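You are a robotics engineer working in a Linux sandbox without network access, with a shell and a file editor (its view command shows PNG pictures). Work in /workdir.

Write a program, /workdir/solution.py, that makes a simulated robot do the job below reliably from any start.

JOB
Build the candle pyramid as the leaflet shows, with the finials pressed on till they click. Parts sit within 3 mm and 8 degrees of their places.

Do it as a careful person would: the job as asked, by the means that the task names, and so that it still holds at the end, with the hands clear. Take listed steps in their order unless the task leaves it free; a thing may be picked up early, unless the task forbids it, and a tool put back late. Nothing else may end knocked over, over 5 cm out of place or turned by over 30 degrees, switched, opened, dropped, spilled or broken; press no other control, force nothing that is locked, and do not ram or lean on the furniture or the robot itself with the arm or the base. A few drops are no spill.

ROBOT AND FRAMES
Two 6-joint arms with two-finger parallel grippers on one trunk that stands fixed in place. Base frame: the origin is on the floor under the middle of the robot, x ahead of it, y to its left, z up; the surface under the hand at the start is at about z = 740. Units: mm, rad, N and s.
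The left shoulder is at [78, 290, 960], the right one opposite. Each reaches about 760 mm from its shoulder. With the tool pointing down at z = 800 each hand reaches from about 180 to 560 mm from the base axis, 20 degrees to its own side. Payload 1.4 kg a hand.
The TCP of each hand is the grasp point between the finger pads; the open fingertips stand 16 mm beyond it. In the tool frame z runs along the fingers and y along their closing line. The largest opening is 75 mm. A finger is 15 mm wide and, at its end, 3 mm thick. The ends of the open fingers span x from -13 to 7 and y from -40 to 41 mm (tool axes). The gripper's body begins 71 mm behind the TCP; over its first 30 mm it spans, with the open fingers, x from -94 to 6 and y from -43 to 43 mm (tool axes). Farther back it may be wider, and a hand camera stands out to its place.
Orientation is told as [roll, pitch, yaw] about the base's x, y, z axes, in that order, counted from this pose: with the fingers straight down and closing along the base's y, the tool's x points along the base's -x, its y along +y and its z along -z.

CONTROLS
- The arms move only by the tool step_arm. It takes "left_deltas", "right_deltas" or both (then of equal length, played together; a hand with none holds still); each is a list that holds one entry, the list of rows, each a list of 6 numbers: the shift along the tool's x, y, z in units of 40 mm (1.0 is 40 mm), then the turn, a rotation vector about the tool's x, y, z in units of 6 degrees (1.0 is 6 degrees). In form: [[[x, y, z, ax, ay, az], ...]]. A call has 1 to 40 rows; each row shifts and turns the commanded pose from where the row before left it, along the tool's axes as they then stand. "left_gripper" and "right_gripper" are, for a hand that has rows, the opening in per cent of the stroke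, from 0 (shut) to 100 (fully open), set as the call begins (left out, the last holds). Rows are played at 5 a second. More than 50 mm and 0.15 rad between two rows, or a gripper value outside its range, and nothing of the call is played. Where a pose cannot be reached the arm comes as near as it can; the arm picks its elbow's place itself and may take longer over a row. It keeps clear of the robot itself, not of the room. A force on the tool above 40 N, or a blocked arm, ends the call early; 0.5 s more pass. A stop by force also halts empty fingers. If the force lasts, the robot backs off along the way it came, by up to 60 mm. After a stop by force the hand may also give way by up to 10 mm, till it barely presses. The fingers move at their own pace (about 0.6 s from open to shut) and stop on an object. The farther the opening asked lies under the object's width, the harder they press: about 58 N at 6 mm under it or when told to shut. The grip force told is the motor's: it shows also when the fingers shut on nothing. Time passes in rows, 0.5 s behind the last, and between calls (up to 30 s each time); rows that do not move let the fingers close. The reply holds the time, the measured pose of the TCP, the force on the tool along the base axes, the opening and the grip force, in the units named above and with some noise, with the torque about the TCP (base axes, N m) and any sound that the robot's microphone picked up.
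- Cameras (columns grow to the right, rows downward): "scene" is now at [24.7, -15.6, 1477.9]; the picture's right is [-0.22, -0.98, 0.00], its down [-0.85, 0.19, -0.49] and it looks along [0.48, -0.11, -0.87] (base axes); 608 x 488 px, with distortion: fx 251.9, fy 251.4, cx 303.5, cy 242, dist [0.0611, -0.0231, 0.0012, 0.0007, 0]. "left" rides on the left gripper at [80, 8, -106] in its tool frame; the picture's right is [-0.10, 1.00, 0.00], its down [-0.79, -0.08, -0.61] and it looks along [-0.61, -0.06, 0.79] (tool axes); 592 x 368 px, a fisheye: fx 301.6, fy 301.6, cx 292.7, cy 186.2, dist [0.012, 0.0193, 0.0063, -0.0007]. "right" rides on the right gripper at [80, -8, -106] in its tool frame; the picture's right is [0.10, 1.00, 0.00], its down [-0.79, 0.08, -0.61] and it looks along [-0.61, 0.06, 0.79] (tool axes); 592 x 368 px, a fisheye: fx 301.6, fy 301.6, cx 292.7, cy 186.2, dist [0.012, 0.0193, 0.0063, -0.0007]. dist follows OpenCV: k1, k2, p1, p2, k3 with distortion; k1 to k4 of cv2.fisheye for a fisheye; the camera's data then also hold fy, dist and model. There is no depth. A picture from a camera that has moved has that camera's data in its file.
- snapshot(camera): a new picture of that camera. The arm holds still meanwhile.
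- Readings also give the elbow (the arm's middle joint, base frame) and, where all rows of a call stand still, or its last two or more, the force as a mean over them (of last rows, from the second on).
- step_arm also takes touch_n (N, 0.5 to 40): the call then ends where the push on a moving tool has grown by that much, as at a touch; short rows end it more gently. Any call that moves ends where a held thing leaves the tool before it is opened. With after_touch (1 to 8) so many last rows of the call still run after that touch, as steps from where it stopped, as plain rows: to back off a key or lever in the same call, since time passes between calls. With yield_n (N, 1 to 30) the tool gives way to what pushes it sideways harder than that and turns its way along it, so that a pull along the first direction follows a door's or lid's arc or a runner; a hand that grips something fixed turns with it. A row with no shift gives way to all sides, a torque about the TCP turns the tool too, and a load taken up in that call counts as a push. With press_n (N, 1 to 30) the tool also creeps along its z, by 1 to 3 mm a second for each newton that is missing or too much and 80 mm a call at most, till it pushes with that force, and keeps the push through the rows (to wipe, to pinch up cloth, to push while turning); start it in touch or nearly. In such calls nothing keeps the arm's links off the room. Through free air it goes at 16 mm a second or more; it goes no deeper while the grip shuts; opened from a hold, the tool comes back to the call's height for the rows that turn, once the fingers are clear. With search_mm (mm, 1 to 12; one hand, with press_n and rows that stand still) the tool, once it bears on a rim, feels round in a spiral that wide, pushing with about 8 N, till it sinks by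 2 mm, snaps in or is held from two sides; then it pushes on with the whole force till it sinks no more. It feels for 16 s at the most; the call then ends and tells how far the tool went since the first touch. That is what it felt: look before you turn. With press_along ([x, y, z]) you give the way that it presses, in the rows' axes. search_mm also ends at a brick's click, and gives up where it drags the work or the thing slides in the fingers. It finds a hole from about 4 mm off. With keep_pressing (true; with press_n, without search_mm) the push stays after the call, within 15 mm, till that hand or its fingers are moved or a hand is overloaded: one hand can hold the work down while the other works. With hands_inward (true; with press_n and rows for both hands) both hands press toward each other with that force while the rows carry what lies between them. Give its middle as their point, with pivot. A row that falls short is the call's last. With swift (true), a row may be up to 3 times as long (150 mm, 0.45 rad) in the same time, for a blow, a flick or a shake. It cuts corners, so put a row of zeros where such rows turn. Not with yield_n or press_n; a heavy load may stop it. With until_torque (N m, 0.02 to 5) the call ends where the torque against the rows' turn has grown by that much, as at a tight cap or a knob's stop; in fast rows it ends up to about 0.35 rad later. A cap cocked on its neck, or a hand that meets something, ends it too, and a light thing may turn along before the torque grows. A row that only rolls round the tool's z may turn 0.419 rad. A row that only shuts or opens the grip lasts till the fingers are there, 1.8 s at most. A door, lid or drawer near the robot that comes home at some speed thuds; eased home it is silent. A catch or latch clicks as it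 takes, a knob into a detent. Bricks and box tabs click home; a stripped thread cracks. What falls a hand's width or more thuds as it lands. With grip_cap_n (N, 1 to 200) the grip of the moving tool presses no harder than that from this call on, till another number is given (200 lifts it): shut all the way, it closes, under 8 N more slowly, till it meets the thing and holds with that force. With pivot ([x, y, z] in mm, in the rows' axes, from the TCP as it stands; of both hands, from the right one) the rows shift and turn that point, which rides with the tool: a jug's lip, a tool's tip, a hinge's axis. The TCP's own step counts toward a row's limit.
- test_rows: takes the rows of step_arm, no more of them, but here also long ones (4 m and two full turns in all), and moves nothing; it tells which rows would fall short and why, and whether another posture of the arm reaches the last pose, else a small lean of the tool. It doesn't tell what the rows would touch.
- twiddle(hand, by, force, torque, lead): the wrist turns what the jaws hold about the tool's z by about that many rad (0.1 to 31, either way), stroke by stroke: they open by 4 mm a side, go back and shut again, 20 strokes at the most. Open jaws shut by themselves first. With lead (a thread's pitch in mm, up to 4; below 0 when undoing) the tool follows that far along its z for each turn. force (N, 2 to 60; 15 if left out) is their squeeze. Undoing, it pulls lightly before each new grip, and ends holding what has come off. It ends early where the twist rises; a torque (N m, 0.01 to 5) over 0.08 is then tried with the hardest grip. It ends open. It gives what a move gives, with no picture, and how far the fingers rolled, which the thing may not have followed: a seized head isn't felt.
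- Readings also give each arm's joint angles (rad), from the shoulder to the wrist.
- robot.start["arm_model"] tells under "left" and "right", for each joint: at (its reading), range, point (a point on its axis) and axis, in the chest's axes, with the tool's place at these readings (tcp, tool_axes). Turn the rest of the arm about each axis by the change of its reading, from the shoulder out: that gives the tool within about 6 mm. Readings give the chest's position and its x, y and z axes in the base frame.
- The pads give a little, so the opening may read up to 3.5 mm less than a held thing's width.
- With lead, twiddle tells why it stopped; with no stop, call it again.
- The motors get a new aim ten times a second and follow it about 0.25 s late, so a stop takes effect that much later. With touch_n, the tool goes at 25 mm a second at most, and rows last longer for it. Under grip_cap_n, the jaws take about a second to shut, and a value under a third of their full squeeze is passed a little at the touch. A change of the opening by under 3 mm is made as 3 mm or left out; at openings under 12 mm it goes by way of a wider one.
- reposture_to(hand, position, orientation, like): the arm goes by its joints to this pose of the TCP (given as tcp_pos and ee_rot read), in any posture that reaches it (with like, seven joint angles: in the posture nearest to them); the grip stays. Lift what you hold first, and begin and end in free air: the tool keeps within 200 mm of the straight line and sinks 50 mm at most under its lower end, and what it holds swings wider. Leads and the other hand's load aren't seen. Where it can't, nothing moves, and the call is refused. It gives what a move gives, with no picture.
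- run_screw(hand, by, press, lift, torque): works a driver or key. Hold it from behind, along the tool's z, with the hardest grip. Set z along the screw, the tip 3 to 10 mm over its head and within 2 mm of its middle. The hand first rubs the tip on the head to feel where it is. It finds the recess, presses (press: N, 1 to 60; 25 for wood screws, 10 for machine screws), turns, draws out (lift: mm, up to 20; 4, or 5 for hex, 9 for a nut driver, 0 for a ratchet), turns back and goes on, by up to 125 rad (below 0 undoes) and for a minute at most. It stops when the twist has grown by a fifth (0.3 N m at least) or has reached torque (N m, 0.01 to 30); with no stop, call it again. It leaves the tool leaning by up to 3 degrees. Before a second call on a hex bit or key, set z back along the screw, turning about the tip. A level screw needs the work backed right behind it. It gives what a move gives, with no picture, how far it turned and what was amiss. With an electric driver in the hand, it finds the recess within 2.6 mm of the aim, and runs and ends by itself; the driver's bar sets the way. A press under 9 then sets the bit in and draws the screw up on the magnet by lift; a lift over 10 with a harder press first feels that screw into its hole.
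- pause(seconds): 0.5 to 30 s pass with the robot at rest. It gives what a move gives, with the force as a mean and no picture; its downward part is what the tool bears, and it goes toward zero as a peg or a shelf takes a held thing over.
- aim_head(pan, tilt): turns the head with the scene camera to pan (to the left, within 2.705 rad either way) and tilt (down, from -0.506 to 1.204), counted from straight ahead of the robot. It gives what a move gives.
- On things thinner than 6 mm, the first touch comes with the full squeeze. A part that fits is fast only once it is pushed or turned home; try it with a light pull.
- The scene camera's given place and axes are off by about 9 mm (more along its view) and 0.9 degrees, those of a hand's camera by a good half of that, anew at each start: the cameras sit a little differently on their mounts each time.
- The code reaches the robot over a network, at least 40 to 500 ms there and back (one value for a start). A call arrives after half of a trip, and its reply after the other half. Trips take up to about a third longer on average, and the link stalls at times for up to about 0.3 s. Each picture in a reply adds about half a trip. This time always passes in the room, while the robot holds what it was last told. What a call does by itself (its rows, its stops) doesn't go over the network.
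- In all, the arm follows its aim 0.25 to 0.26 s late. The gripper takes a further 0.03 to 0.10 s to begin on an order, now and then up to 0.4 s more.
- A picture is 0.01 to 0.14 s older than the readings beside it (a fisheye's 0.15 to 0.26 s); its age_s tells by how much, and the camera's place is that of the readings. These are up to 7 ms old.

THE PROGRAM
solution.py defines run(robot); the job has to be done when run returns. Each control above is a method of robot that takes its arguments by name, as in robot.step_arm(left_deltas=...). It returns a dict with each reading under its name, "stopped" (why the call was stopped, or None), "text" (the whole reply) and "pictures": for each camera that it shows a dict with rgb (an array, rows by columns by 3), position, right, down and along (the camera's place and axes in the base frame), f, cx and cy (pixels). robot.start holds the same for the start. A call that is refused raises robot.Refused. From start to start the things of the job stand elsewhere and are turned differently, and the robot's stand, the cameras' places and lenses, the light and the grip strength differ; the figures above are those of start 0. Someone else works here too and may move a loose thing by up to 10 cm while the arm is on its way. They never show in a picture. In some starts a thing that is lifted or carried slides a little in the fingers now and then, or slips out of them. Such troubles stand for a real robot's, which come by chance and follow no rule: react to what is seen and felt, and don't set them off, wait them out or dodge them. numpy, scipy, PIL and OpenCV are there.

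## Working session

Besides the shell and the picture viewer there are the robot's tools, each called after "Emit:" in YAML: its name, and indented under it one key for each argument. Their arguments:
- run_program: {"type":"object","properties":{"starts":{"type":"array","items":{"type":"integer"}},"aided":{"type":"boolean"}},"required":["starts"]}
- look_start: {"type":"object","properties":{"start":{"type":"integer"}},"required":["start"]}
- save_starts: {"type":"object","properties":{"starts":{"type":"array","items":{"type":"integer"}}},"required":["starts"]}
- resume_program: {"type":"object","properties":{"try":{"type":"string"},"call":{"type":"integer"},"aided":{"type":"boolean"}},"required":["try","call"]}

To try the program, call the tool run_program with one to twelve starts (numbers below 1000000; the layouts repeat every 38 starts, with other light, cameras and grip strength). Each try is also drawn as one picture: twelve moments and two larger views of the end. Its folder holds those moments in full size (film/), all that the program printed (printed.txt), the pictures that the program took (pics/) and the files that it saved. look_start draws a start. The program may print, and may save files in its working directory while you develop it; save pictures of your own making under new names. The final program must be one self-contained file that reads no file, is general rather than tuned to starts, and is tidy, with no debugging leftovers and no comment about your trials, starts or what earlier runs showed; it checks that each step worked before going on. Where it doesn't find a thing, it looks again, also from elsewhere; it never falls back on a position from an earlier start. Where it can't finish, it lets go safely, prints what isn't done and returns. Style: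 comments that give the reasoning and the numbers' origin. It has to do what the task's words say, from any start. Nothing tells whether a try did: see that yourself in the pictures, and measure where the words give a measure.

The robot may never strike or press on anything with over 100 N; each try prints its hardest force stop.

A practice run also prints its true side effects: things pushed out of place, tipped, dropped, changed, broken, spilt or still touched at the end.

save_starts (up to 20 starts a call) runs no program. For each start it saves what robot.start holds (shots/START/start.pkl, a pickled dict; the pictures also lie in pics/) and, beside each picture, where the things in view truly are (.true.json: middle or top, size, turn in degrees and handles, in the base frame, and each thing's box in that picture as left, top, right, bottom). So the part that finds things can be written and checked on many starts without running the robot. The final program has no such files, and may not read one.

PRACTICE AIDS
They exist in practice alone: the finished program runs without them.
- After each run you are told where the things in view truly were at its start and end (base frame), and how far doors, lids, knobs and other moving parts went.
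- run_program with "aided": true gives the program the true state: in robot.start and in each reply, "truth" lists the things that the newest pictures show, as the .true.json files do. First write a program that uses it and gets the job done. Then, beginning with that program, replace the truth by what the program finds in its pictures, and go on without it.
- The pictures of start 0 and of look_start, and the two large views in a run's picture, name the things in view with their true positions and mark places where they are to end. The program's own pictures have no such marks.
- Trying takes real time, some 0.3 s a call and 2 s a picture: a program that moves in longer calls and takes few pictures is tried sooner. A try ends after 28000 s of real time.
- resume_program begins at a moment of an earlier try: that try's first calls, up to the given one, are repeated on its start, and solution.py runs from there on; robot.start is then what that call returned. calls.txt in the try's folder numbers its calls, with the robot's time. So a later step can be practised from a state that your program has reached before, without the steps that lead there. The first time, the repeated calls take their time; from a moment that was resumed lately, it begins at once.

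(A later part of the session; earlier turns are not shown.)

```bash
cd /workdir && cat src/p5*.py src/p6*.py
```

```text
# ---------------------------------------------------------------- survey

# Looks for either hand: x, y to its own side, z, then in degrees the heading toward the middle,
# the lean and a sideways tilt. They cover the bench, turn every joint both ways, and stay
# 80 mm over the tallest part, more than an arm is off before it is calibrated.
SURVEY = [(230, 330, 990, 0, -7, 0), (430, 330, 1010, -10, 8, 0), (520, 230, 1000, 60, 30, -15),
          (420, 230, 1000, 95, 6, 0), (400, 60, 1000, 85, 12, -10), (420, 60, 1010, 10, 10, 10),
          (235, 70, 990, 0, -7, 0), (380, 110, 1000, -65, 5, 15), (330, 220, 980, 40, 35, 0)]
LARGE = BASE, CROWN, WHEEL, TURNTABLE, LONG_RACK, WIDE_RACK
# Where in their racks the feet of the long parts may stand.
RACKED = [(CANDLE, 4, WIDE_RACK, [(x, y, 4) for x in (-27, 27) for y in (-72, -24, 24, 72)]),
          (PILLAR, 4, WIDE_RACK, [(x, y, 13) for x in (-27, 27) for y in (-72, -24, 24, 72)]),
          (SHAFT, 1, LONG_RACK, [(0, y, 4) for y in (-94.5, 94.5)])]
STANDING = sigmas(1.5, 0.2, 0.2, 2)


class Shot:
    """A hand's picture with the readings beside it and the fits of the things that it shows."""

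    def __init__(self, arm, picture):
        self.arm, self.motors, self.sense, self.fits = arm, arm.motors, arm.sense, {}
        self.view = View(picture, arm.mount, FIXED, arm)

    def place_view(self, slack):
        calibration = self.arm.calibration
        self.view.hang(None, calibration.pose(self.motors - calibration.play * self.sense) @ self.arm.mount, slack)


def find_mount(arm, shots):
    """Finds how the camera sits on the hand, from the fingers in its pictures."""
    camera = Node(arm.mount, sigmas(4, 4, 0.6, 0.6), arm)
    for shot in shots:
        shot.view.hang(camera, camera.pose, FIXED)
    for _ in range(2):
        fits = measure([(shot.view, finger) for shot in shots[::-2] for finger in arm.fingers], arm.hand)
        camera.slack = sigmas(1, 1, 0.3, 0.3)
    if np.median([fit.quality for fit in fits]) < GOOD:
        raise Trouble(f"the {arm.name} camera does not show its fingers")
    arm.mount = camera.local
    for shot in shots:
        shot.view.screen_with(arm.hand)
        shot.place_view(FIXED)


def calibrate(shots):
    """Finds the arms' errors and the things' places on the bench that best explain all fits."""
    rows = [(shot, thing, fit) for shot in shots for thing, fit in shot.fits.items()]
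    arms = list(dict.fromkeys(shot.arm for shot, _, _ in rows))
    things = list(dict.fromkeys(thing for _, thing, _ in rows))
    of_arm = np.array([arms.index(shot.arm) for shot, _, _ in rows])
    of_thing = [things.index(thing) for _, thing, _ in rows]
    motors, sense = np.array([(shot.motors, shot.sense) for shot, _, _ in rows]).swapaxes(0, 1)
    unseen = inverse(np.array([shot.arm.mount @ fit.pose for shot, _, fit in rows]))
    strengths, axes = np.linalg.eigh([fit.information for _, _, fit in rows])
    weights = axes * np.sqrt(strengths.clip(0))[:, None]
    before, size = np.array([thing.pose for thing in things]), len(Calibration.SIZES)

    def unpacked(numbers):
        steps = numbers[size * len(arms):].reshape(-1, 3) * [20, 20, 0.3]
        return ([Calibration(arm.side, numbers[size * k:size * (k + 1)]) for k, arm in enumerate(arms)],
                frame(before[:, :3, 3] + steps * [1, 1, 0], turn_z(steps[:, 2]) @ before[:, :3, :3]))

    def misfits(numbers, trust):
        calibrations, poses = unpacked(numbers)
        tools = np.array([each.pose(motors - each.play * sense) for each in calibrations])[of_arm, range(len(rows))]
        errors = np.einsum("ni,nij->nj", twist_of(unseen @ inverse(tools) @ poses[of_thing]), weights)
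        return np.r_[(errors * trust).ravel(), numbers]

    numbers, trust = np.concatenate([arm.calibration.numbers for arm in arms] + [np.zeros(3 * len(things))]), 0.1
    for _ in range(3):
        numbers = least_squares(misfits, numbers, args=(trust,), max_nfev=3, x_scale=10.0).x
        errors = misfits(numbers, 1.0)[:6 * len(rows)].reshape(-1, 6)
        # An arm repeats itself less well than a fit does, and a fit that is far off is a wrong one.
        trust = 0.4 / np.sqrt(1 + (errors ** 2).sum(1, keepdims=True) / 12 ** 2)
    calibrations, poses = unpacked(numbers)
    for arm, calibration in zip(arms, calibrations):
        arm.calibration = calibration
        arm.drop_trim()
    for thing, pose in zip(things, poses):
        thing.hang(None, pose, STANDING)
    return np.linalg.norm(errors, axis=1)


def map_bench(evidence):
    """Over the grid: where the bench is bare, and heights for whatever else stands about."""
    green, grey = (evidence.slices(colour, 0).sum(0) for colour in ("bench", "grey"))
    seen = green[..., 1]
    bare = green[..., 0] > 0.6 * seen + 0.1
    unknown = ndimage.binary_opening((seen > 1.5) & (green[..., 0] + grey[..., 0] < 0.25 * seen), np.ones((3, 3)))
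    unknown[:np.argmax(bare.sum(1) > 80) + 3] = False   # the floor before the bench
    beside = ~ndimage.binary_dilation(bare.sum(0) > 10, iterations=30)  # the next table's kit has tall rods
    return bare, np.maximum(55 * unknown, 180 * beside)


class Bench:
    """What is known of the bench: the arms, the things on it and the pictures taken of it."""

    def __init__(self, robot):
        self.robot, self.arms = robot, [Arm(robot, "left"), Arm(robot, "right")]
        self.things, self.views = [], []
        self.homes = {}         # where a thing stood before it was slid aside
        self.mirages = []       # where a closer look did not show a part

    def all(self, shape):
        return [thing for thing in self.things if thing.shape is shape]

    def one(self, shape):
        if not self.all(shape):
            raise Trouble(f"the {shape.name} is not to be seen")
        return self.all(shape)[0]

    def picture(self, camera):
        return self.robot.snapshot(camera=camera)["pictures"][camera]

    def head_view(self):
        picture = self.picture("scene")
        axes = Rotation.from_matrix(np.transpose([picture["right"], picture["down"], picture["along"]]))
        view = View(picture, frame(picture["position"], axes.as_matrix()), sigmas(12, 8, 0.8, 1.2))
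        large = [Thing(thing.shape, thing.pose, STANDING) for thing in self.things if thing.shape in LARGE]
        measure([(view, thing) for thing in large], large)
        view.slack = sigmas(1, 1 if large else 6, 0.1, 0.1)
        return view

    def survey(self):
        """Calibrates both arms on the large things, then finds all the others."""
        for arm in self.arms:
            arm.sweep(arm.parked, 75)
        self.robot.aim_head(pan=0.0, tilt=1.05)
        overview = self.head_view()
        for shape in LARGE:
            self.find(shape, 1, [overview], [shape.resting()])
        shots = []
        for arm in self.arms:
            own = self.tour(arm)
            find_mount(arm, own)
            own.sort(key=lambda shot: -visible(shot.view, self.things[0], []))
            for shot in own:
                known = sum(len(other.fits) > 1 for other in own)
                self.sight(shot, sigmas(16, 10, 3, 2.5) / (1 + known), sigmas(4, 0.1, 0.1, 8) / (1 + known))
                if len(shot.fits) > 1 and known < 4:
                    calibrate(shots + own)
            shots += own
            calibrate(shots)
        for shot in shots:
            self.sight(shot, sigmas(2, 2, 0.3, 0.3), STANDING)
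        self.errors = calibrate(shots)
        for shot in shots:
            shot.place_view(sigmas(0.7, 0.7, 0.1, 0.1))
        # What the hands do not see clearly as well was a false find of the head's coarse picture.
        self.things = [thing for thing in self.things
                       if sum(shot.fits[thing].quality > 0.6 for shot in shots if thing in shot.fits) > 1]
        self.views = [self.head_view()] + [shot.view for shot in shots]
        for shape in LARGE:
            self.find(shape, 1, self.views, [shape.resting()])
        # The leaflet has the wall's colour, so only its edges tell where behind the base it stands.
        behind = [(0, frame(self.one(BASE).place + [x, y, 0])) for x in (160, 210) for y in range(-120, 121, 60)]
        self.find(LEAFLET, 1, self.views[:1], [LEAFLET.resting()], behind)
        for shape, count, rack, feet in RACKED:
            holes = [(0, frame(foot)) for thing in self.all(rack) for foot in moved(thing.pose, np.array(feet))]
            for places in (holes, None):
                self.find(shape, count, self.views, [shape.resting(0, feet[0][2])], places)
        self.things += [Thing(SLEEVE, frame([*shaft.place[:2], TABLE]), STANDING) for shaft in self.all(SHAFT)]
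        for shape in (TREE, FINIAL):
            self.find(shape, 4, self.views, shape.rests())
        self.bare, self.clutter = map_bench(Evidence(self.views, self.things))

    def tour(self, arm):
        shots = []
        for x, y, z, *degrees in SURVEY:
            heading, lean, tilt = np.array(degrees) * DEG * [-arm.side, 1, arm.side]
            arm.sweep(arm.angles_at(frame([x, y * arm.side, z], attitude(heading, lean) @ turn_x(tilt))))
            shots.append(Shot(arm, self.picture(arm.name)))
        arm.sweep(arm.parked)
        return shots

    def sight(self, shot, view_slack, thing_slack):
        """Fits the things in one of the survey's pictures. Their places are left to the calibration."""
        shot.place_view(view_slack)
        doubles = {thing: Thing(thing.shape, thing.pose, thing_slack) for thing in self.things
                   if visible(shot.view, thing, []) > 0.45}
        fits = measure([(shot.view, double) for double in doubles.values()], list(doubles.values()))
        shot.fits = {thing: fit for thing, fit in zip(doubles, fits) if fit.quality > GOOD}

    def find(self, shape, count, views, rests, places=None):
        """Looks in the views for things of that shape, till there are so many, and gives the new ones."""
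        found, count = [], count - len(self.all(shape))
        if count > 0 and places is None:
            taller = [thing for thing in self.things if thing.top > TABLE + moved(rests[0], shape.middle)[2]]
            places = Evidence(views, taller).likely_poses(shape, rests)[:count + 3]
        for score, pose in places if count > 0 else ():
            thing = Thing(shape, pose, FIXED)
            merits = [visible(view, thing, self.things) ** 2 / np.linalg.norm(view.place - thing.middle) for view in views]
            best = [views[k] for k in np.argsort(merits)[:-6:-1] if merits[k] > 0.2 * max(merits)]
            if best:
                pose = max((self.try_pose(shape, guess, best[:2], 1.0) for guess in guesses(shape, pose, rests)),
                           key=lambda trial: trial[0])[1]
                score -= 0.2 * sum(np.linalg.norm(thing.middle - mirage) < 15 for mirage in self.mirages)
                found.append((*self.try_pose(shape, pose, best, 0.4), score))
        self.report(shape, found)
        added = []
        for quality, pose, score in sorted(found, key=lambda trial: -trial[0] - trial[2]):
            thing = Thing(shape, pose, STANDING)
            if quality > GOOD and len(added) < count and all(
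                    np.linalg.norm(thing.middle - other.middle) > 14 for other in added + self.all(shape)):
                added.append(thing)
        self.things += added
        return added

    def try_pose(self, shape, pose, views, doubt):
        """Fits the shape near the pose in the views; gives the mean quality and the fitted pose."""
        thing, before = Thing(shape, pose, doubt * sigmas(max(5, shape.reach / 10), 0.3, 0.5, 15 if shape.reach < 110 else 6)), [view.local for view in views]
        fits = measure([(view, thing) for view in views], self.things)
        for view, local in zip(views, before):
            view.local = local
        return np.mean([fit.quality for fit in fits]), thing.pose

    def report(self, shape, found):
        pass


def guesses(shape, pose, rests):
    """The poses to try at a place that the colours point to, since they say little about the turn."""
    middle = moved(pose, shape.middle) * [1, 1, 0] + UP * TABLE
    if shape.reach < 35:
        return [frame(middle, turn_z(spin * DEG)) @ rest for rest in rests for spin in range(0, 360 if tilt_of(rest) else 1, 45)]
    spins = [0, 180] if tilt_of(pose) else np.arange(3) * 120 / shape.repeats if shape.repeats > 2 else [0]
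    return [frame(middle, turn_z(spin * DEG)) @ shifted(pose, -middle) for spin in spins]


# ---------------------------------------------------------------- room to move

def hand_points(opening):
    """Points on a hand's surface in its tool frame, closest together at the fingertips."""
    return np.vstack([FINGER_POINTS * [1, side, 1] + [0, side * opening / 2, 0] for side in (-1, 1)] + [BODY_POINTS])


FINGER_POINTS = np.vstack([solid.skin(spacing) for solid, spacing in zip(FINGERS[1].solids, (4, 8, 13, 13))])
BODY_POINTS = np.vstack([solid.skin(15.0) for solid in PALM.solids + WRIST.solids])
BALL = unit(np.array([corner for corner in itertools.product((-1, 0, 1), repeat=3) if any(corner)]))


def link_points(arm, angles):
    """Points on the forearm and the wrist, as balls of 42 mm along them."""
    elbow, wrist, sideways = np.moveaxis(skeleton(angles + arm.calibration.zeros), -2, 0)
    centres = np.stack([wrist + (elbow - wrist) * share for share in np.linspace(0, 1, 6)] + [sideways], -2)
    return (centres[..., None, :] + 42 * BALL).reshape(*angles.shape[:-1], 7 * len(BALL), 3) + arm.calibration.root


class Relief:
    """The heights of all that stands on the bench, on a grid of 1 mm, widened by a range of margins.

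    Hands come and go from straight above, so the room under an overhang is of no use to them.
    """
    CORNER, CELLS = np.array([0, -700]), (1000, 1460)
    MARGINS = np.array([0, 1, 2, 3, 4, 6, 8, 11, 15, 20, 26])

    def __init__(self, things, clutter):
        first = ((self.CORNER - GRID[0, 0, :2]) / GRID_STEP)
        cells = [np.clip(np.round(first[k] + np.arange(self.CELLS[k]) / GRID_STEP), 0, GRID.shape[k] - 1) for k in (0, 1)]
        heights = np.int16(clutter[np.ix_(*(index.astype(int) for index in cells))])
        heights[:PLATE_FRONT - 6] = PLATE_TOP - TABLE
        for thing in things + [Thing(PEDESTAL, frame([60, y, TABLE]), FIXED) for y in (-300, 300)]:
            for points in thing.shape.skins:
                self.raise_under(heights, moved(thing.pose, points) - [*self.CORNER, TABLE])
        layers = [heights]
        for step in np.diff(self.MARGINS):
            disc = np.hypot(*np.mgrid[-step:step + 1, -step:step + 1]) < step + 0.2 + 0.3 * (len(layers) % 2)
            layers.append(cv2.dilate(layers[-1], np.uint8(disc)))
        self.layers = np.stack(layers)

    @staticmethod
    def raise_under(heights, points):
        low = np.maximum(points[:, :2].min(0) - 1, 0).astype(int)
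        window = heights[low[0]:max(int(points[:, 0].max()) + 2, 0), low[1]:max(int(points[:, 1].max()) + 2, 0)]
        solid, corners = np.zeros_like(window), np.int32(np.round(points[:, :2] - low))[:, ::-1]
        for height in np.unique(np.round(points[:, 2])) if window.size else ():
            cv2.fillConvexPoly(solid, cv2.convexHull(corners[points[:, 2] >= height - 1]), float(height))
        np.maximum(window, solid, out=window)

    def gaps(self, points, sideways=0.0, below=0.0):
        """For each list of points, the least level distance to anything, less the allowances."""
        x, y = (np.clip(points[..., k] + (0.5 - self.CORNER[k]), 0, self.CELLS[k] - 1).astype(np.int32) for k in (0, 1))
        height = points[..., 2] - TABLE - below
        near = height < self.layers[-1][x, y]
        gaps = np.full(near.shape, 40.0, np.float32)
        gaps[near] = np.r_[-1, self.MARGINS][(height[near] >= self.layers[:, x[near], y[near]]).sum(0)]
        return (gaps - sideways).min(-1)

    def hand_gaps(self, poses, points):
        # The farther from the TCP, the less exactly the hand's shape and place are known.
        allowance = np.clip(np.linalg.norm(points, axis=1) / 20 - 1.5, 0, 5)
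        return self.gaps(moved(np.float32(poses), np.float32(points)), allowance, 1.2 + allowance)


def arm_points(arm, angles):
    """Points all over an arm, with what it holds, at one or many sets of joint angles."""
    points = hand_points(arm.opening)[::2]
    if arm.held:
        points = np.r_[points, moved(arm.held.local, arm.held.shape.skin[::len(arm.held.shape.skin) // 250 + 1])]
    return np.concatenate([moved(arm.pose_at(angles), points), link_points(arm, angles)], -2)


def ascent(arm, angles, relief, steps=30):
    """Joint angles that lift the tool in steps of 10 mm.

    It goes straight up at first and while the elbow is well bent. After that it draws back as
    well, or the shoulder alone lifts it, whichever has more room.
    """
    path = [angles]
    for step in range(steps):
        here = path[-1]
        shifts = 10 * UP - np.array([[0], [4], [8]]) * level(here[0])
        ways = np.r_[arm.angles_at(shifted(arm.pose_at(here), shifts)), [here - [0, 0.02, 0, 0, 0, 0]]]
        straightening = (min(here[2], KINK + 0.65) - ways[:, 2]).clip(0) * (step > 2)
        costs = np.array([0, 0.3, 0.6, 1]) + 30 * straightening + 100 * (leeway(ways) < min(leeway(here), 0.04) - 1e-6)
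        if costs.argmin() > 0:
            costs += 10 / relief.gaps(arm_points(arm, ways)).clip(0.5, 20)
        path.append(ways[costs.argmin()])


def over_the_top(arm, goal, relief):
    """The way up from where the arm is and the way down to the goal, high enough to cross between."""
    def clear(angles):
        return relief.gaps(arm_points(arm, angles), below=25.0) >= 20

    ways = [ascent(arm, arm.angles, relief), ascent(arm, goal, relief)]
    heights, ends = [arm.pose_at(way)[:, 2, 3] for way in ways], [np.argmax(clear(way)) for way in ways]
    while max(ends) < len(ways[0]):
        up, down = ways[0][:ends[0] + 1], ways[1][ends[1]::-1]
        across = between(up[-1], down[0], strides(up[-1], down[0], 20, 0.1))
        if clear(across).all():
            return up, across, down
        ends[int(heights[1][ends[1]] < heights[0][ends[0]])] += 1
    raise Trouble(f"the {arm.name} arm has no free way")


def distance_between(arm, path, other):
    """How near the arm comes to the other one along the path."""
    points = arm_points(arm, path)[..., ::2, :]
    return cKDTree(arm_points(other, other.angles)).query(points, distance_upper_bound=100)[0].min()


# ---------------------------------------------------------------- grasps

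SPINS = frame(rotation=turn_z(np.arange(0, 360, 10) * DEG))
PICK_ROOM, RELEASE_ROOM = 11.0, 7.0     # how much wider than the part the fingers open
HOVER = 40.0


class Grasps:
    """The ways to hold a part across its axis, as tool poses in the part's frame.

    Each site gives the height over the foot where the pads end, and the part's width there.
    The fingers are at one of the leans (degrees) from the axis, which they cross at one of the
    depths beyond the TCP. A keyed part has holes to line up, so its spin in the hand matters.
    """
    PAD = np.array([(6.8, 0, 16), (-4.2, 0, 16), (6.8, 0, 4), (-15, 0, 4)])

    def __init__(self, shape, sites, depths, leans, keyed=False, by_ends=False):
        rows = []
        for (rank, (height, width)), depth, lean in itertools.product(enumerate(sites), depths, leans):
            pose = frame(rotation=attitude(0, lean * DEG)) @ frame(-depth * UP)
            crossing = (height - moved(pose, self.PAD)[:, 2].min()) * UP
            if shape.distance(moved(shifted(pose, crossing), hand_points(width + 3))).min() > 0.3:
                # A small forward lean gives the hand's camera its best view, and a deep grip holds best.
                rows.append((shifted(pose, crossing), crossing, width, min(((lean - 20) / 60) ** 2, 2) + (depth / 12) ** 4 + 3 * rank))
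        for side, depth, lean in itertools.product((-90, 90), (11.5, 13), range(30, 151, 30)) if by_ends else ():
            # Between foot and tip, to get a lying part out from where its sides cannot be reached.
            pose = frame(shape.middle, turn_z((lean + 90) * DEG) @ turn_y(-90 * DEG) @ turn_z(side * DEG)) @ frame([-1.3, 0, -depth])
            rows.append((pose, shape.middle, shape.height, 5 + (depth / 12) ** 4))
        self.poses, self.crossings, self.widths, self.costs = map(np.array, zip(*rows))
        self.keyed = keyed


STEEP, ANY_LEAN = range(-20, 70, 5), range(-120, 121, 10)
GRASPS = {
    CUP: Grasps(CUP, [(2.5, 20.5)], [9], STEEP),
    BAR: Grasps(BAR, [(8, 45)], [9], STEEP),
    TURNTABLE: Grasps(TURNTABLE, [(11, 18)], [7], STEEP, keyed=True),
    CROWN: Grasps(CROWN, [(11.5, 32)], [7], STEEP, keyed=True),
    WHEEL: Grasps(WHEEL, [(28.5, 18)], [7], STEEP),
    TREE: Grasps(TREE, [(12, 21), (24, 18), (35, 13)], [6, 10, 12], [*range(-150, -20, 15), *STEEP, *range(70, 151, 10)]),
    PILLAR: Grasps(PILLAR, [(104, 18), (46, 18)], [4, 11], ANY_LEAN),
    CANDLE: Grasps(CANDLE, [(40, 14)], [4, 12], ANY_LEAN),
    FINIAL: Grasps(FINIAL, [(2.5, 18)], [7, 11, 13], range(-145, 146, 10), by_ends=True),
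    SHAFT: Grasps(SHAFT, [(130, 16)], [5, 11.5], ANY_LEAN),
}


def body_gaps(arm, angles, points):
    """How far a hand stays from the robot's body as the readings have it, since the robot refuses to go nearer."""
    points = np.r_[points, 18 * BALL + 10 * UP]     # it keeps the fingertips farther off than the rest
    x, y, z = np.moveaxis(moved(shifted(tool_pose(angles), [60, 300 * arm.side, 960]), points), -1, 0)
    plate = np.maximum(x - PLATE_FRONT, z - PLATE_TOP - 15)
    pedestal = np.maximum(np.hypot(x - 60, np.abs(y) - 300) - PEDESTAL.radius, z - TABLE - PEDESTAL.height)
    return np.minimum(plate, pedestal).min(-1)


def pose_costs(arm, poses, relief, opening, lift=HOVER, reserve=1):
    """How awkward each tool pose is to come down to; infinite where it is out of reach or has no room.

    A plan keeps a reserve of both, since a part never sits in the fingers quite as planned.
    """
    angles = arm.angles_at(np.array([poses, shifted(poses, lift * UP)]))
    # A nearly straight elbow has little reach left for corrections, and makes them coarse.
    spare, angles = leeway(angles - [0, 0, 0.08, 0, 0, 0]).min(0), angles[0]
    left, points = np.flatnonzero(spare > 0.02 + 0.04 * reserve), hand_points(opening)
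    for some in (points[ConvexHull(points).vertices], points[::6], points):
        gaps = relief.hand_gaps(shifted(poses[left], 2.5 * (1 - reserve) * UP), some)
        if (poses[left, 0, 3] < 380).any():
            gaps = np.minimum(gaps, (body_gaps(arm, angles[left], some) - 5) / 2)   # aims lead by 5 to 10 mm
        left, gaps = left[gaps >= reserve], gaps[gaps >= reserve]
    costs = np.full(len(poses), np.inf)
    costs[left] = (8 / gaps.clip(0.5, 15) + 0.15 / spare[left].clip(None, 0.5) + 0.25 * (angles[left, 4:] ** 2).sum(1)
                   + 1 / (angles[left, 2] - KINK).clip(0.35, 1.2) ** 2 - 0.7)
    costs[left[relief.gaps(link_points(arm, angles[left]), 8, 8) < 0]] = np.inf
    return costs


class Holds:
    """All grasps of a part at one pose, with their costs.

    The axes of the costs are: arm, grasp, choices that are free again at the next pose, and
    the spin in the hand that a keyed part keeps. A lying part may be taken a little askew,
    since the closing fingers turn it straight.
    """

    def __init__(self, arms, thing, relief, room=PICK_ROOM, lift=HOVER, picking=True):
        grasps, pose = GRASPS[thing.shape], thing.pose
        choices = [(0, room)] + [(0, 6)] * picking + [(k * 15, room + abs(k) * 6) for k in (-1, 1, -2, 2) if picking and tilt_of(pose) > 1]
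        skews, rooms = np.array(choices).T[..., None]
        spins = SPINS[::18] if thing.shape is BAR else SPINS[np.abs((pose @ SPINS)[:, 2, 1]) < 0.4]
        crossings = moved(pose, grasps.crossings)[:, None, None]
        tools = frame(crossings, turn_z(skews * DEG)) @ shifted(pose @ spins @ grasps.poses[:, None, None], -crossings)
        widths = grasps.widths[:, None, None]
        openings = np.broadcast_to(widths + rooms, tools.shape[:3])
        own = grasps.costs[:, None, None] / 2 + (skews * widths / 270) ** 2 + 3 * (rooms < room) + 25 * tools[..., 2, 1] ** 2
        costs = np.array([own] * len(arms))
        for (arm, each), opening in itertools.product(zip(arms, costs), np.unique(openings)):
            each[openings == opening] += pose_costs(arm, tools[openings == opening], relief, opening, lift)
        axes = (len(tools), 4, -1) if grasps.keyed else (len(tools), -1, 1)
        self.tools, self.openings = tools.reshape(*axes, 4, 4), openings.reshape(axes)
        self.costs = costs.reshape(len(arms), *axes)
        self.least = self.costs.min(2, keepdims=True)


def viewpoints(arm, target):
    """Joint angles that show the target in the part of the hand's picture that the fingers leave free."""
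    heading, dip, distance, aside, below = np.array(list(itertools.product(
        np.arange(0, 360, 15) * DEG, np.array([12, 25, 40, 55, 70]) * DEG, (185, 225, 280, 350, 430),
        np.array([-25, 0, 25]) * DEG, np.array([16, 25]) * DEG))).T
    sight = attitude(heading, np.pi / 2 - dip)
    rotation = sight @ turn_x(aside) @ turn_y(below)
    angles = arm.angles_at(frame(target - sight[:, :, 2] * distance[:, None] - rotation @ arm.mount[:3, 3], rotation))
    return angles[leeway(angles) > 0.08]
```

```bash
cd /workdir && cat src/p7*.py
```

```text
# ---------------------------------------------------------------- handling

# A held part's slack in the tool's axes. The pads leave it least along and about their own plane.
GRIPPED = np.array([1.0, 0.3, 1.0, 0.5 * DEG, 1.5 * DEG, 0.5 * DEG])
SEATED = sigmas(0.3, 0.3, 0.15, 1.5)
AIM = 0.65  # how well a part is lined up before it goes down; the chamfers catch nearly twice that


class Seat(Thing):
    """A place for a part. Its mouths are the heights over it at which the part has to find a hole or a pin."""

    def __init__(self, shape, parent, local, mouths=()):
        super().__init__(shape, local, FIXED, parent)
        self.mouths, self.lift = mouths, max(mouths, default=0) + 22
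        self.holds, self.rest = None, 0.0 if mouths else np.inf     # the grasps here, the cost of the way on

    def find_holds(self, arms, relief):
        self.holds = Holds(arms, self, relief, RELEASE_ROOM if self.mouths else PICK_ROOM, max(self.lift, HOVER), False)
        return self.holds

    def tool(self, part, height):
        """The tool's pose that has the held part so high over the seat."""
        return shifted(self.pose @ inverse(part.local), height * UP)

    def offset(self, part):
        return part.place - self.place

    def has(self, part, within):
        return np.linalg.norm(part.middle - self.middle) < within and tilt_of(part.pose) < 2 * within * DEG


class Handler(Bench):
    """Looks at parts, picks them up and puts them into their seats."""

    def other(self, arm):
        return self.arms[arm is self.arms[0]]

    def relief(self, without=(), besides=()):
        things = [thing for thing in self.things if thing not in without and thing.parent not in self.arms]
        return Relief([*things, *besides], self.clutter)

    def way(self, arm, goal):
        """The way up, across and down to a set of joint angles, and how near it comes to the other arm."""
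        way = over_the_top(arm, goal, self.relief())
        return way, distance_between(arm, np.vstack(way), self.other(arm))

    def travel(self, arm, goal, opening=None):
        (up, across, down), distance = self.way(arm, goal)
        if distance < 12:
            raise Trouble("the arms are in each other's way")
        if len(up) > 1:
            arm.follow(up[1:])
        arm.drop_trim()
        arm.sweep(down[0], opening)
        if len(down) > 1:
            arm.settle(arm.pose_at(down[0]), arm.place, 2.0)
            arm.follow(down[1:])
        self.check_hold(arm)

    def park(self, arm):
        """Parks the arm, after the other one if that has the freer way."""
        other = self.other(arm)
        if not arm.is_parked():
            distance = self.way(arm, arm.parked)[1]
            if distance < 30 and not other.is_parked() and self.way(other, other.parked)[1] > distance:
                self.travel(other, other.parked)
            self.travel(arm, arm.parked)

    def check_hold(self, arm):
        if arm.held and arm.opening < arm.grip_width - 3:
            name, arm.held = arm.held.shape.name, None
            self.things = [thing for thing in self.things if thing.parent is not arm]
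            raise Trouble(f"the {name} has left the fingers")

    def look(self, arms, subjects):
        """Measures the subjects, and the large things near them, in a new picture of each of the arms.

        It gives the quality of each subject in each picture, or nan where it is hidden.
        """
        views = self.views = [View(self.picture(arm.name), arm.mount, FIXED, arm) for arm in arms]
        self.check_hold(arms[0])
        near = sorted((thing for thing in self.things if thing.shape in LARGE and thing not in subjects),
                      key=lambda thing: np.linalg.norm(thing.middle - subjects[0].middle))
        pairs = []
        for arm, view in zip(arms, views):
            view.screen_with(arm.hand + self.other(arm).hand + [Thing(WRIST, self.other(arm).pose, FIXED)])
            shown = [thing for thing in near[:3] if visible(view, thing, self.things) > 0.3][:2]
            pairs += [(view, thing) for thing in shown + [part for part in subjects if visible(view, part, self.things) > 0.05]]
        for doubt in (1, 3):
            # A part may have slid in the fingers or on the bench, so a poor fit gets a wider search.
            for thing in subjects:
                thing.slack *= doubt
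            fits = dict(zip(pairs, measure(pairs, self.things)))
            for thing in subjects:
                thing.slack /= doubt
            qualities = np.array([[fits[view, thing].quality if (view, thing) in fits and fits[view, thing].count >= Fit.FEWEST
                                   else np.nan for view in views] for thing in subjects])
            if not (qualities < GOOD).any():
                break
        seen(self, views, fits, subjects)  #DEV
        for arm in arms:
            arm.keep_trim()
        return qualities

    def see(self, arms, part, landmarks=()):
        """Measures a part against some landmarks, of which one at least has to show."""
        good = (self.look(arms, [*landmarks, part]) > GOOD).any(1)
        if not good[-1] or landmarks and not good[:-1].any():
            raise Trouble(f"the {(landmarks[0] if good[-1] else part).shape.name} is not where it was expected")

    def landmarks(self, seat):
        """What shows where a seat is: its carrier, and what stands closer to it than most of that does."""
        return [seat.parent, *self.all({CROWN: PILLAR, FINIAL: CROWN, WHEEL: CROWN}.get(seat.shape))]

    def identify(self, arm, part):
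        """Makes sure from close by that the part lies as it was thought to. Small ones are easily mistaken."""
        middle, axis = part.middle, part.pose[:3, 2]
        quality, pose = np.nan_to_num(self.look([arm], [part])[0, 0]), part.pose
        self.things.remove(part)
        if part.shape.reach < 35 or quality < GOOD:
            trials = [self.try_pose(part.shape, guess, self.views, 1.0) for guess in guesses(part.shape, pose, part.shape.rests())]
            quality, pose = max([(quality + 0.05, pose)] + trials, key=lambda trial: trial[0])
        if quality < GOOD + 0.05:
            self.mirages.append(middle)
            raise Trouble(f"the {part.shape.name} is not where it was seen")
        part.hang(part.parent, pose, part.slack)
        self.things.append(part)
        if np.linalg.norm(part.middle - middle) > 8 or pose[:3, 2] @ axis < np.cos(15 * DEG):
            raise Trouble(f"the {part.shape.name} lies otherwise than it seemed")

    def grasp(self, arm, part, tool, opening, width):
        """Grips the part with the tool at that pose, as it is relative to the part."""
        offset, axis = shifted(tool, -part.middle), part.pose[:3, 2]
        self.park(self.other(arm))
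        self.travel(arm, arm.angles_at(shifted(tool, HOVER * UP)), opening)
        self.identify(arm, part)

        def goal(height):
            swing = wrapped(bearing(part.pose[:3, 2]) - bearing(axis)) * (axis[2] < 0.6)
            return frame(part.middle + height * UP, turn_z(swing)) @ offset

        arm.settle(goal(HOVER), arm.place, 2.0)
        arm.glide(goal(0.5))
        self.see([arm], part)
        arm.settle(goal(0), arm.place, 1.2)
        note("   at grasp", arm.place - goal(0)[:3, 3])  #DEV
        arm.grip(0)
        note("   opening", arm.opening, width, twist_of(inverse(arm.pose) @ part.pose)[:3])  #DEV
        if not width - 5.5 < arm.opening < width + 2:
            shut = arm.opening
            arm.grip(opening)
            raise Trouble(f"the fingers shut to {shut:.0f} mm on the {part.shape.name}")

    def take(self, arm, part, crossing):
        """Counts the gripped part as held. The pads have turned it straight about the point between them."""
        local = inverse(arm.pose) @ part.pose
        crossing, axis = moved(local, crossing), local[:3, 2]
        straight = unit(axis * ([0, 1, 0] if abs(axis[1]) > 0.75 else [1, 0, 1]))
        local = frame(crossing * [1, 0, 1], turn_between(axis, straight)) @ shifted(local, -crossing)
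        part.hang(arm, arm.pose @ local, GRIPPED)
        arm.held, arm.grip_width, arm.clicked = part, arm.opening, False

    def lift(self, arm):
        arm.glide(shifted(arm.pose, 30 * UP), 6.0, learn=False)
        self.see([arm], arm.held)

    def observe(self, worker, seat, point):
        """Brings the other hand to where it best sees what the worker's own camera cannot: how far off the point is."""
        arm, relief = self.other(worker), self.relief()
        angles = viewpoints(arm, point)
        angles = angles[relief.gaps(arm_points(arm, angles), below=22.0) >= 20]
        eyes = moved(arm.pose_at(angles), arm.mount[None, :3, 3])[:, 0]
        own = unit(point - moved(worker.pose, arm.mount[:3, 3]))
        merits = np.linalg.norm(np.cross(unit(point - eyes), own), axis=1) / (np.linalg.norm(point - eyes, axis=1) + 100)
        mates = self.all(PILLAR) if seat.shape is CROWN else [seat.parent]
        blocking = [thing for thing in self.things if thing not in (worker.held, *mates)]
        blocking += worker.hand + [Thing(WRIST, worker.pose, FIXED)]
        near = [np.vstack([moved(thing.pose, thing.shape.skin) for thing in things]) for things in ([worker.held], mates)]
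        near = [points[np.argsort(np.linalg.norm(points - point, axis=1))[:len(points) // 2:len(points) // 40]] for points in near]
        checked = np.zeros(len(merits), bool)
        while len(merits) and merits.max() > 0:
            best = merits.argmax()
            if checked[best]:
                way = np.vstack(over_the_top(arm, angles[best], relief))
                if distance_between(arm, way, worker) > 45:
                    note("   observer", eyes[best] - point, merits[best] * 300, len(merits), checked.sum())  #DEV
                    self.travel(arm, angles[best], 75)
                    return [worker, arm]
                merits[best] = 0
            elif distance_between(arm, angles[best], worker) > 45:
                same = np.linalg.norm(eyes - eyes[best], axis=1) < 1
                merits[same] *= (unhidden(near[0], eyes[best], blocking + mates)
                                 * (0.2 + unhidden(near[1], eyes[best], blocking + [worker.held])) / 1.2)
                checked |= same
            else:
                merits[best] = 0
        return [worker]

    def place(self, arm, seat):
        """Brings the held part into the seat, but for a last bit that it slides by itself. Gives the arms that watch."""
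        part = arm.held
        self.travel(arm, arm.angles_at(seat.tool(part, seat.lift)))
        if not seat.mouths:
            self.see([arm], part)
            arm.settle(seat.tool(part, seat.lift), part.place, 1.5)
            arm.glide(seat.tool(part, -2), 5.0, learn=False)
            return [arm]
        arm.settle(seat.tool(part, seat.lift), part.place, 2.0)
        arms = self.observe(arm, seat, seat.place + (np.mean(seat.mouths) + 5) * UP)
        self.see(arms, part, self.landmarks(seat))
        for mouth in seat.mouths:
            if not any(self.enter(arms, seat, mouth) for _ in range(4)):
                raise Trouble(f"the {part.shape.name} does not go in")
        if seat.offset(part)[2] > 4.5 and part.shape not in (TREE, FINIAL):
            step = arm.nudge(seat.tool(part, 1), part.place, 1.0, 0, 1.5 * DEG)
            arm.follow(between(arm.angles, arm.angles + step, 4), learn=False)
            note("   lowered", seat.offset(part))  #DEV
        return arms

    def enter(self, arms, seat, mouth):
        """Lines the held part up over a mouth and dips it in. If it meets the rim, it is raised again."""
        arm, part = arms[0], arms[0].held
        if np.isinf(pose_costs(arm, seat.tool(part, 0)[None], self.relief(), arm.opening + 2, 0, 0)[0]):
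            raise Trouble(f"the {part.shape.name} has slid in the fingers")
        # The crown meets four tenons at once and the shaft two holes, so these two have to be straighter.
        askew = (0.5 if part.shape in (CROWN, SHAFT) else 1.2) * DEG
        if seat.offset(part)[2] > mouth + 11:
            arm.settle(seat.tool(part, seat.offset(part)[2]), part.place, 2.0, askew=askew)
            arm.glide(seat.tool(part, mouth + 6), 6.0)
        for _ in range(6):
            arc = arm.rates(part.place)[:, 1]
            arm.settle(shifted(seat.tool(part, mouth), 5 * arc / arc[2]), part.place, 0.65 * AIM, 2.5, askew)
            self.see(arms, part, self.landmarks(seat))
            arc, over = arm.rates(part.place)[:, 1], seat.offset(part)[2] - mouth
            miss = np.hypot(*(seat.offset(part) - arc / arc[2] * over)[:2])
            tilt = turn_vector(part.pose[:3, :3] @ seat.pose[:3, :3].T) * [1, 1, part.shape is CROWN]
            note("   miss", (seat.offset(part) - arc / arc[2] * over)[:2], "h", over, tilt / DEG)  #DEV
            if miss < AIM and 0.5 < over < 9 and np.linalg.norm(tilt) < 1.5 * askew:
                break
        for _ in range(2):
            if seat.offset(part)[2] > mouth - 2:
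                arm.dip(seat.offset(part)[2] - mouth + 4, part.place)
                note("   dipped", seat.offset(part) - mouth * UP)  #DEV
        self.look(arms, [*self.landmarks(seat), part])
        note("   seen", seat.offset(part) - mouth * UP)  #DEV
        # The turntable tips under a tree before its peg is far in.
        depth, aside = mouth - seat.offset(part)[2], np.hypot(*seat.offset(part)[:2])
        if depth > 1.5 and aside < (min(1 + 0.4 * depth, 3) if part.shape is TREE else 3) or depth > 0.7 and aside < 0.7:
            return True
        arm.glide(shifted(arm.pose, (mouth + 7 - seat.offset(part)[2]) * UP), 4.0, learn=False)
        return False

    def press(self, arm, seat):
        """Presses the held part down ever harder: a finial till it clicks, a candle till it is at the bottom."""
        part, home = arm.held, False
        for force in range(4, 41, 4):
            try:
                arm.push(force, part.place)
            except Stopped:
                break
            note("   push", force, seat.offset(part))  #DEV
            home = part.shape is CANDLE and force >= 12 and seat.offset(part)[2] + Arm.GIVE * force < 1
            if home or arm.clicked:
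                break
        arm.relax()
        return home or arm.clicked

    def release(self, arm):
        arm.held = None
        arm.relax()
        arm.grip(arm.opening + 2 + RELEASE_ROOM)
        arm.follow(ascent(arm, arm.angles, self.relief(), 3)[1:])
```

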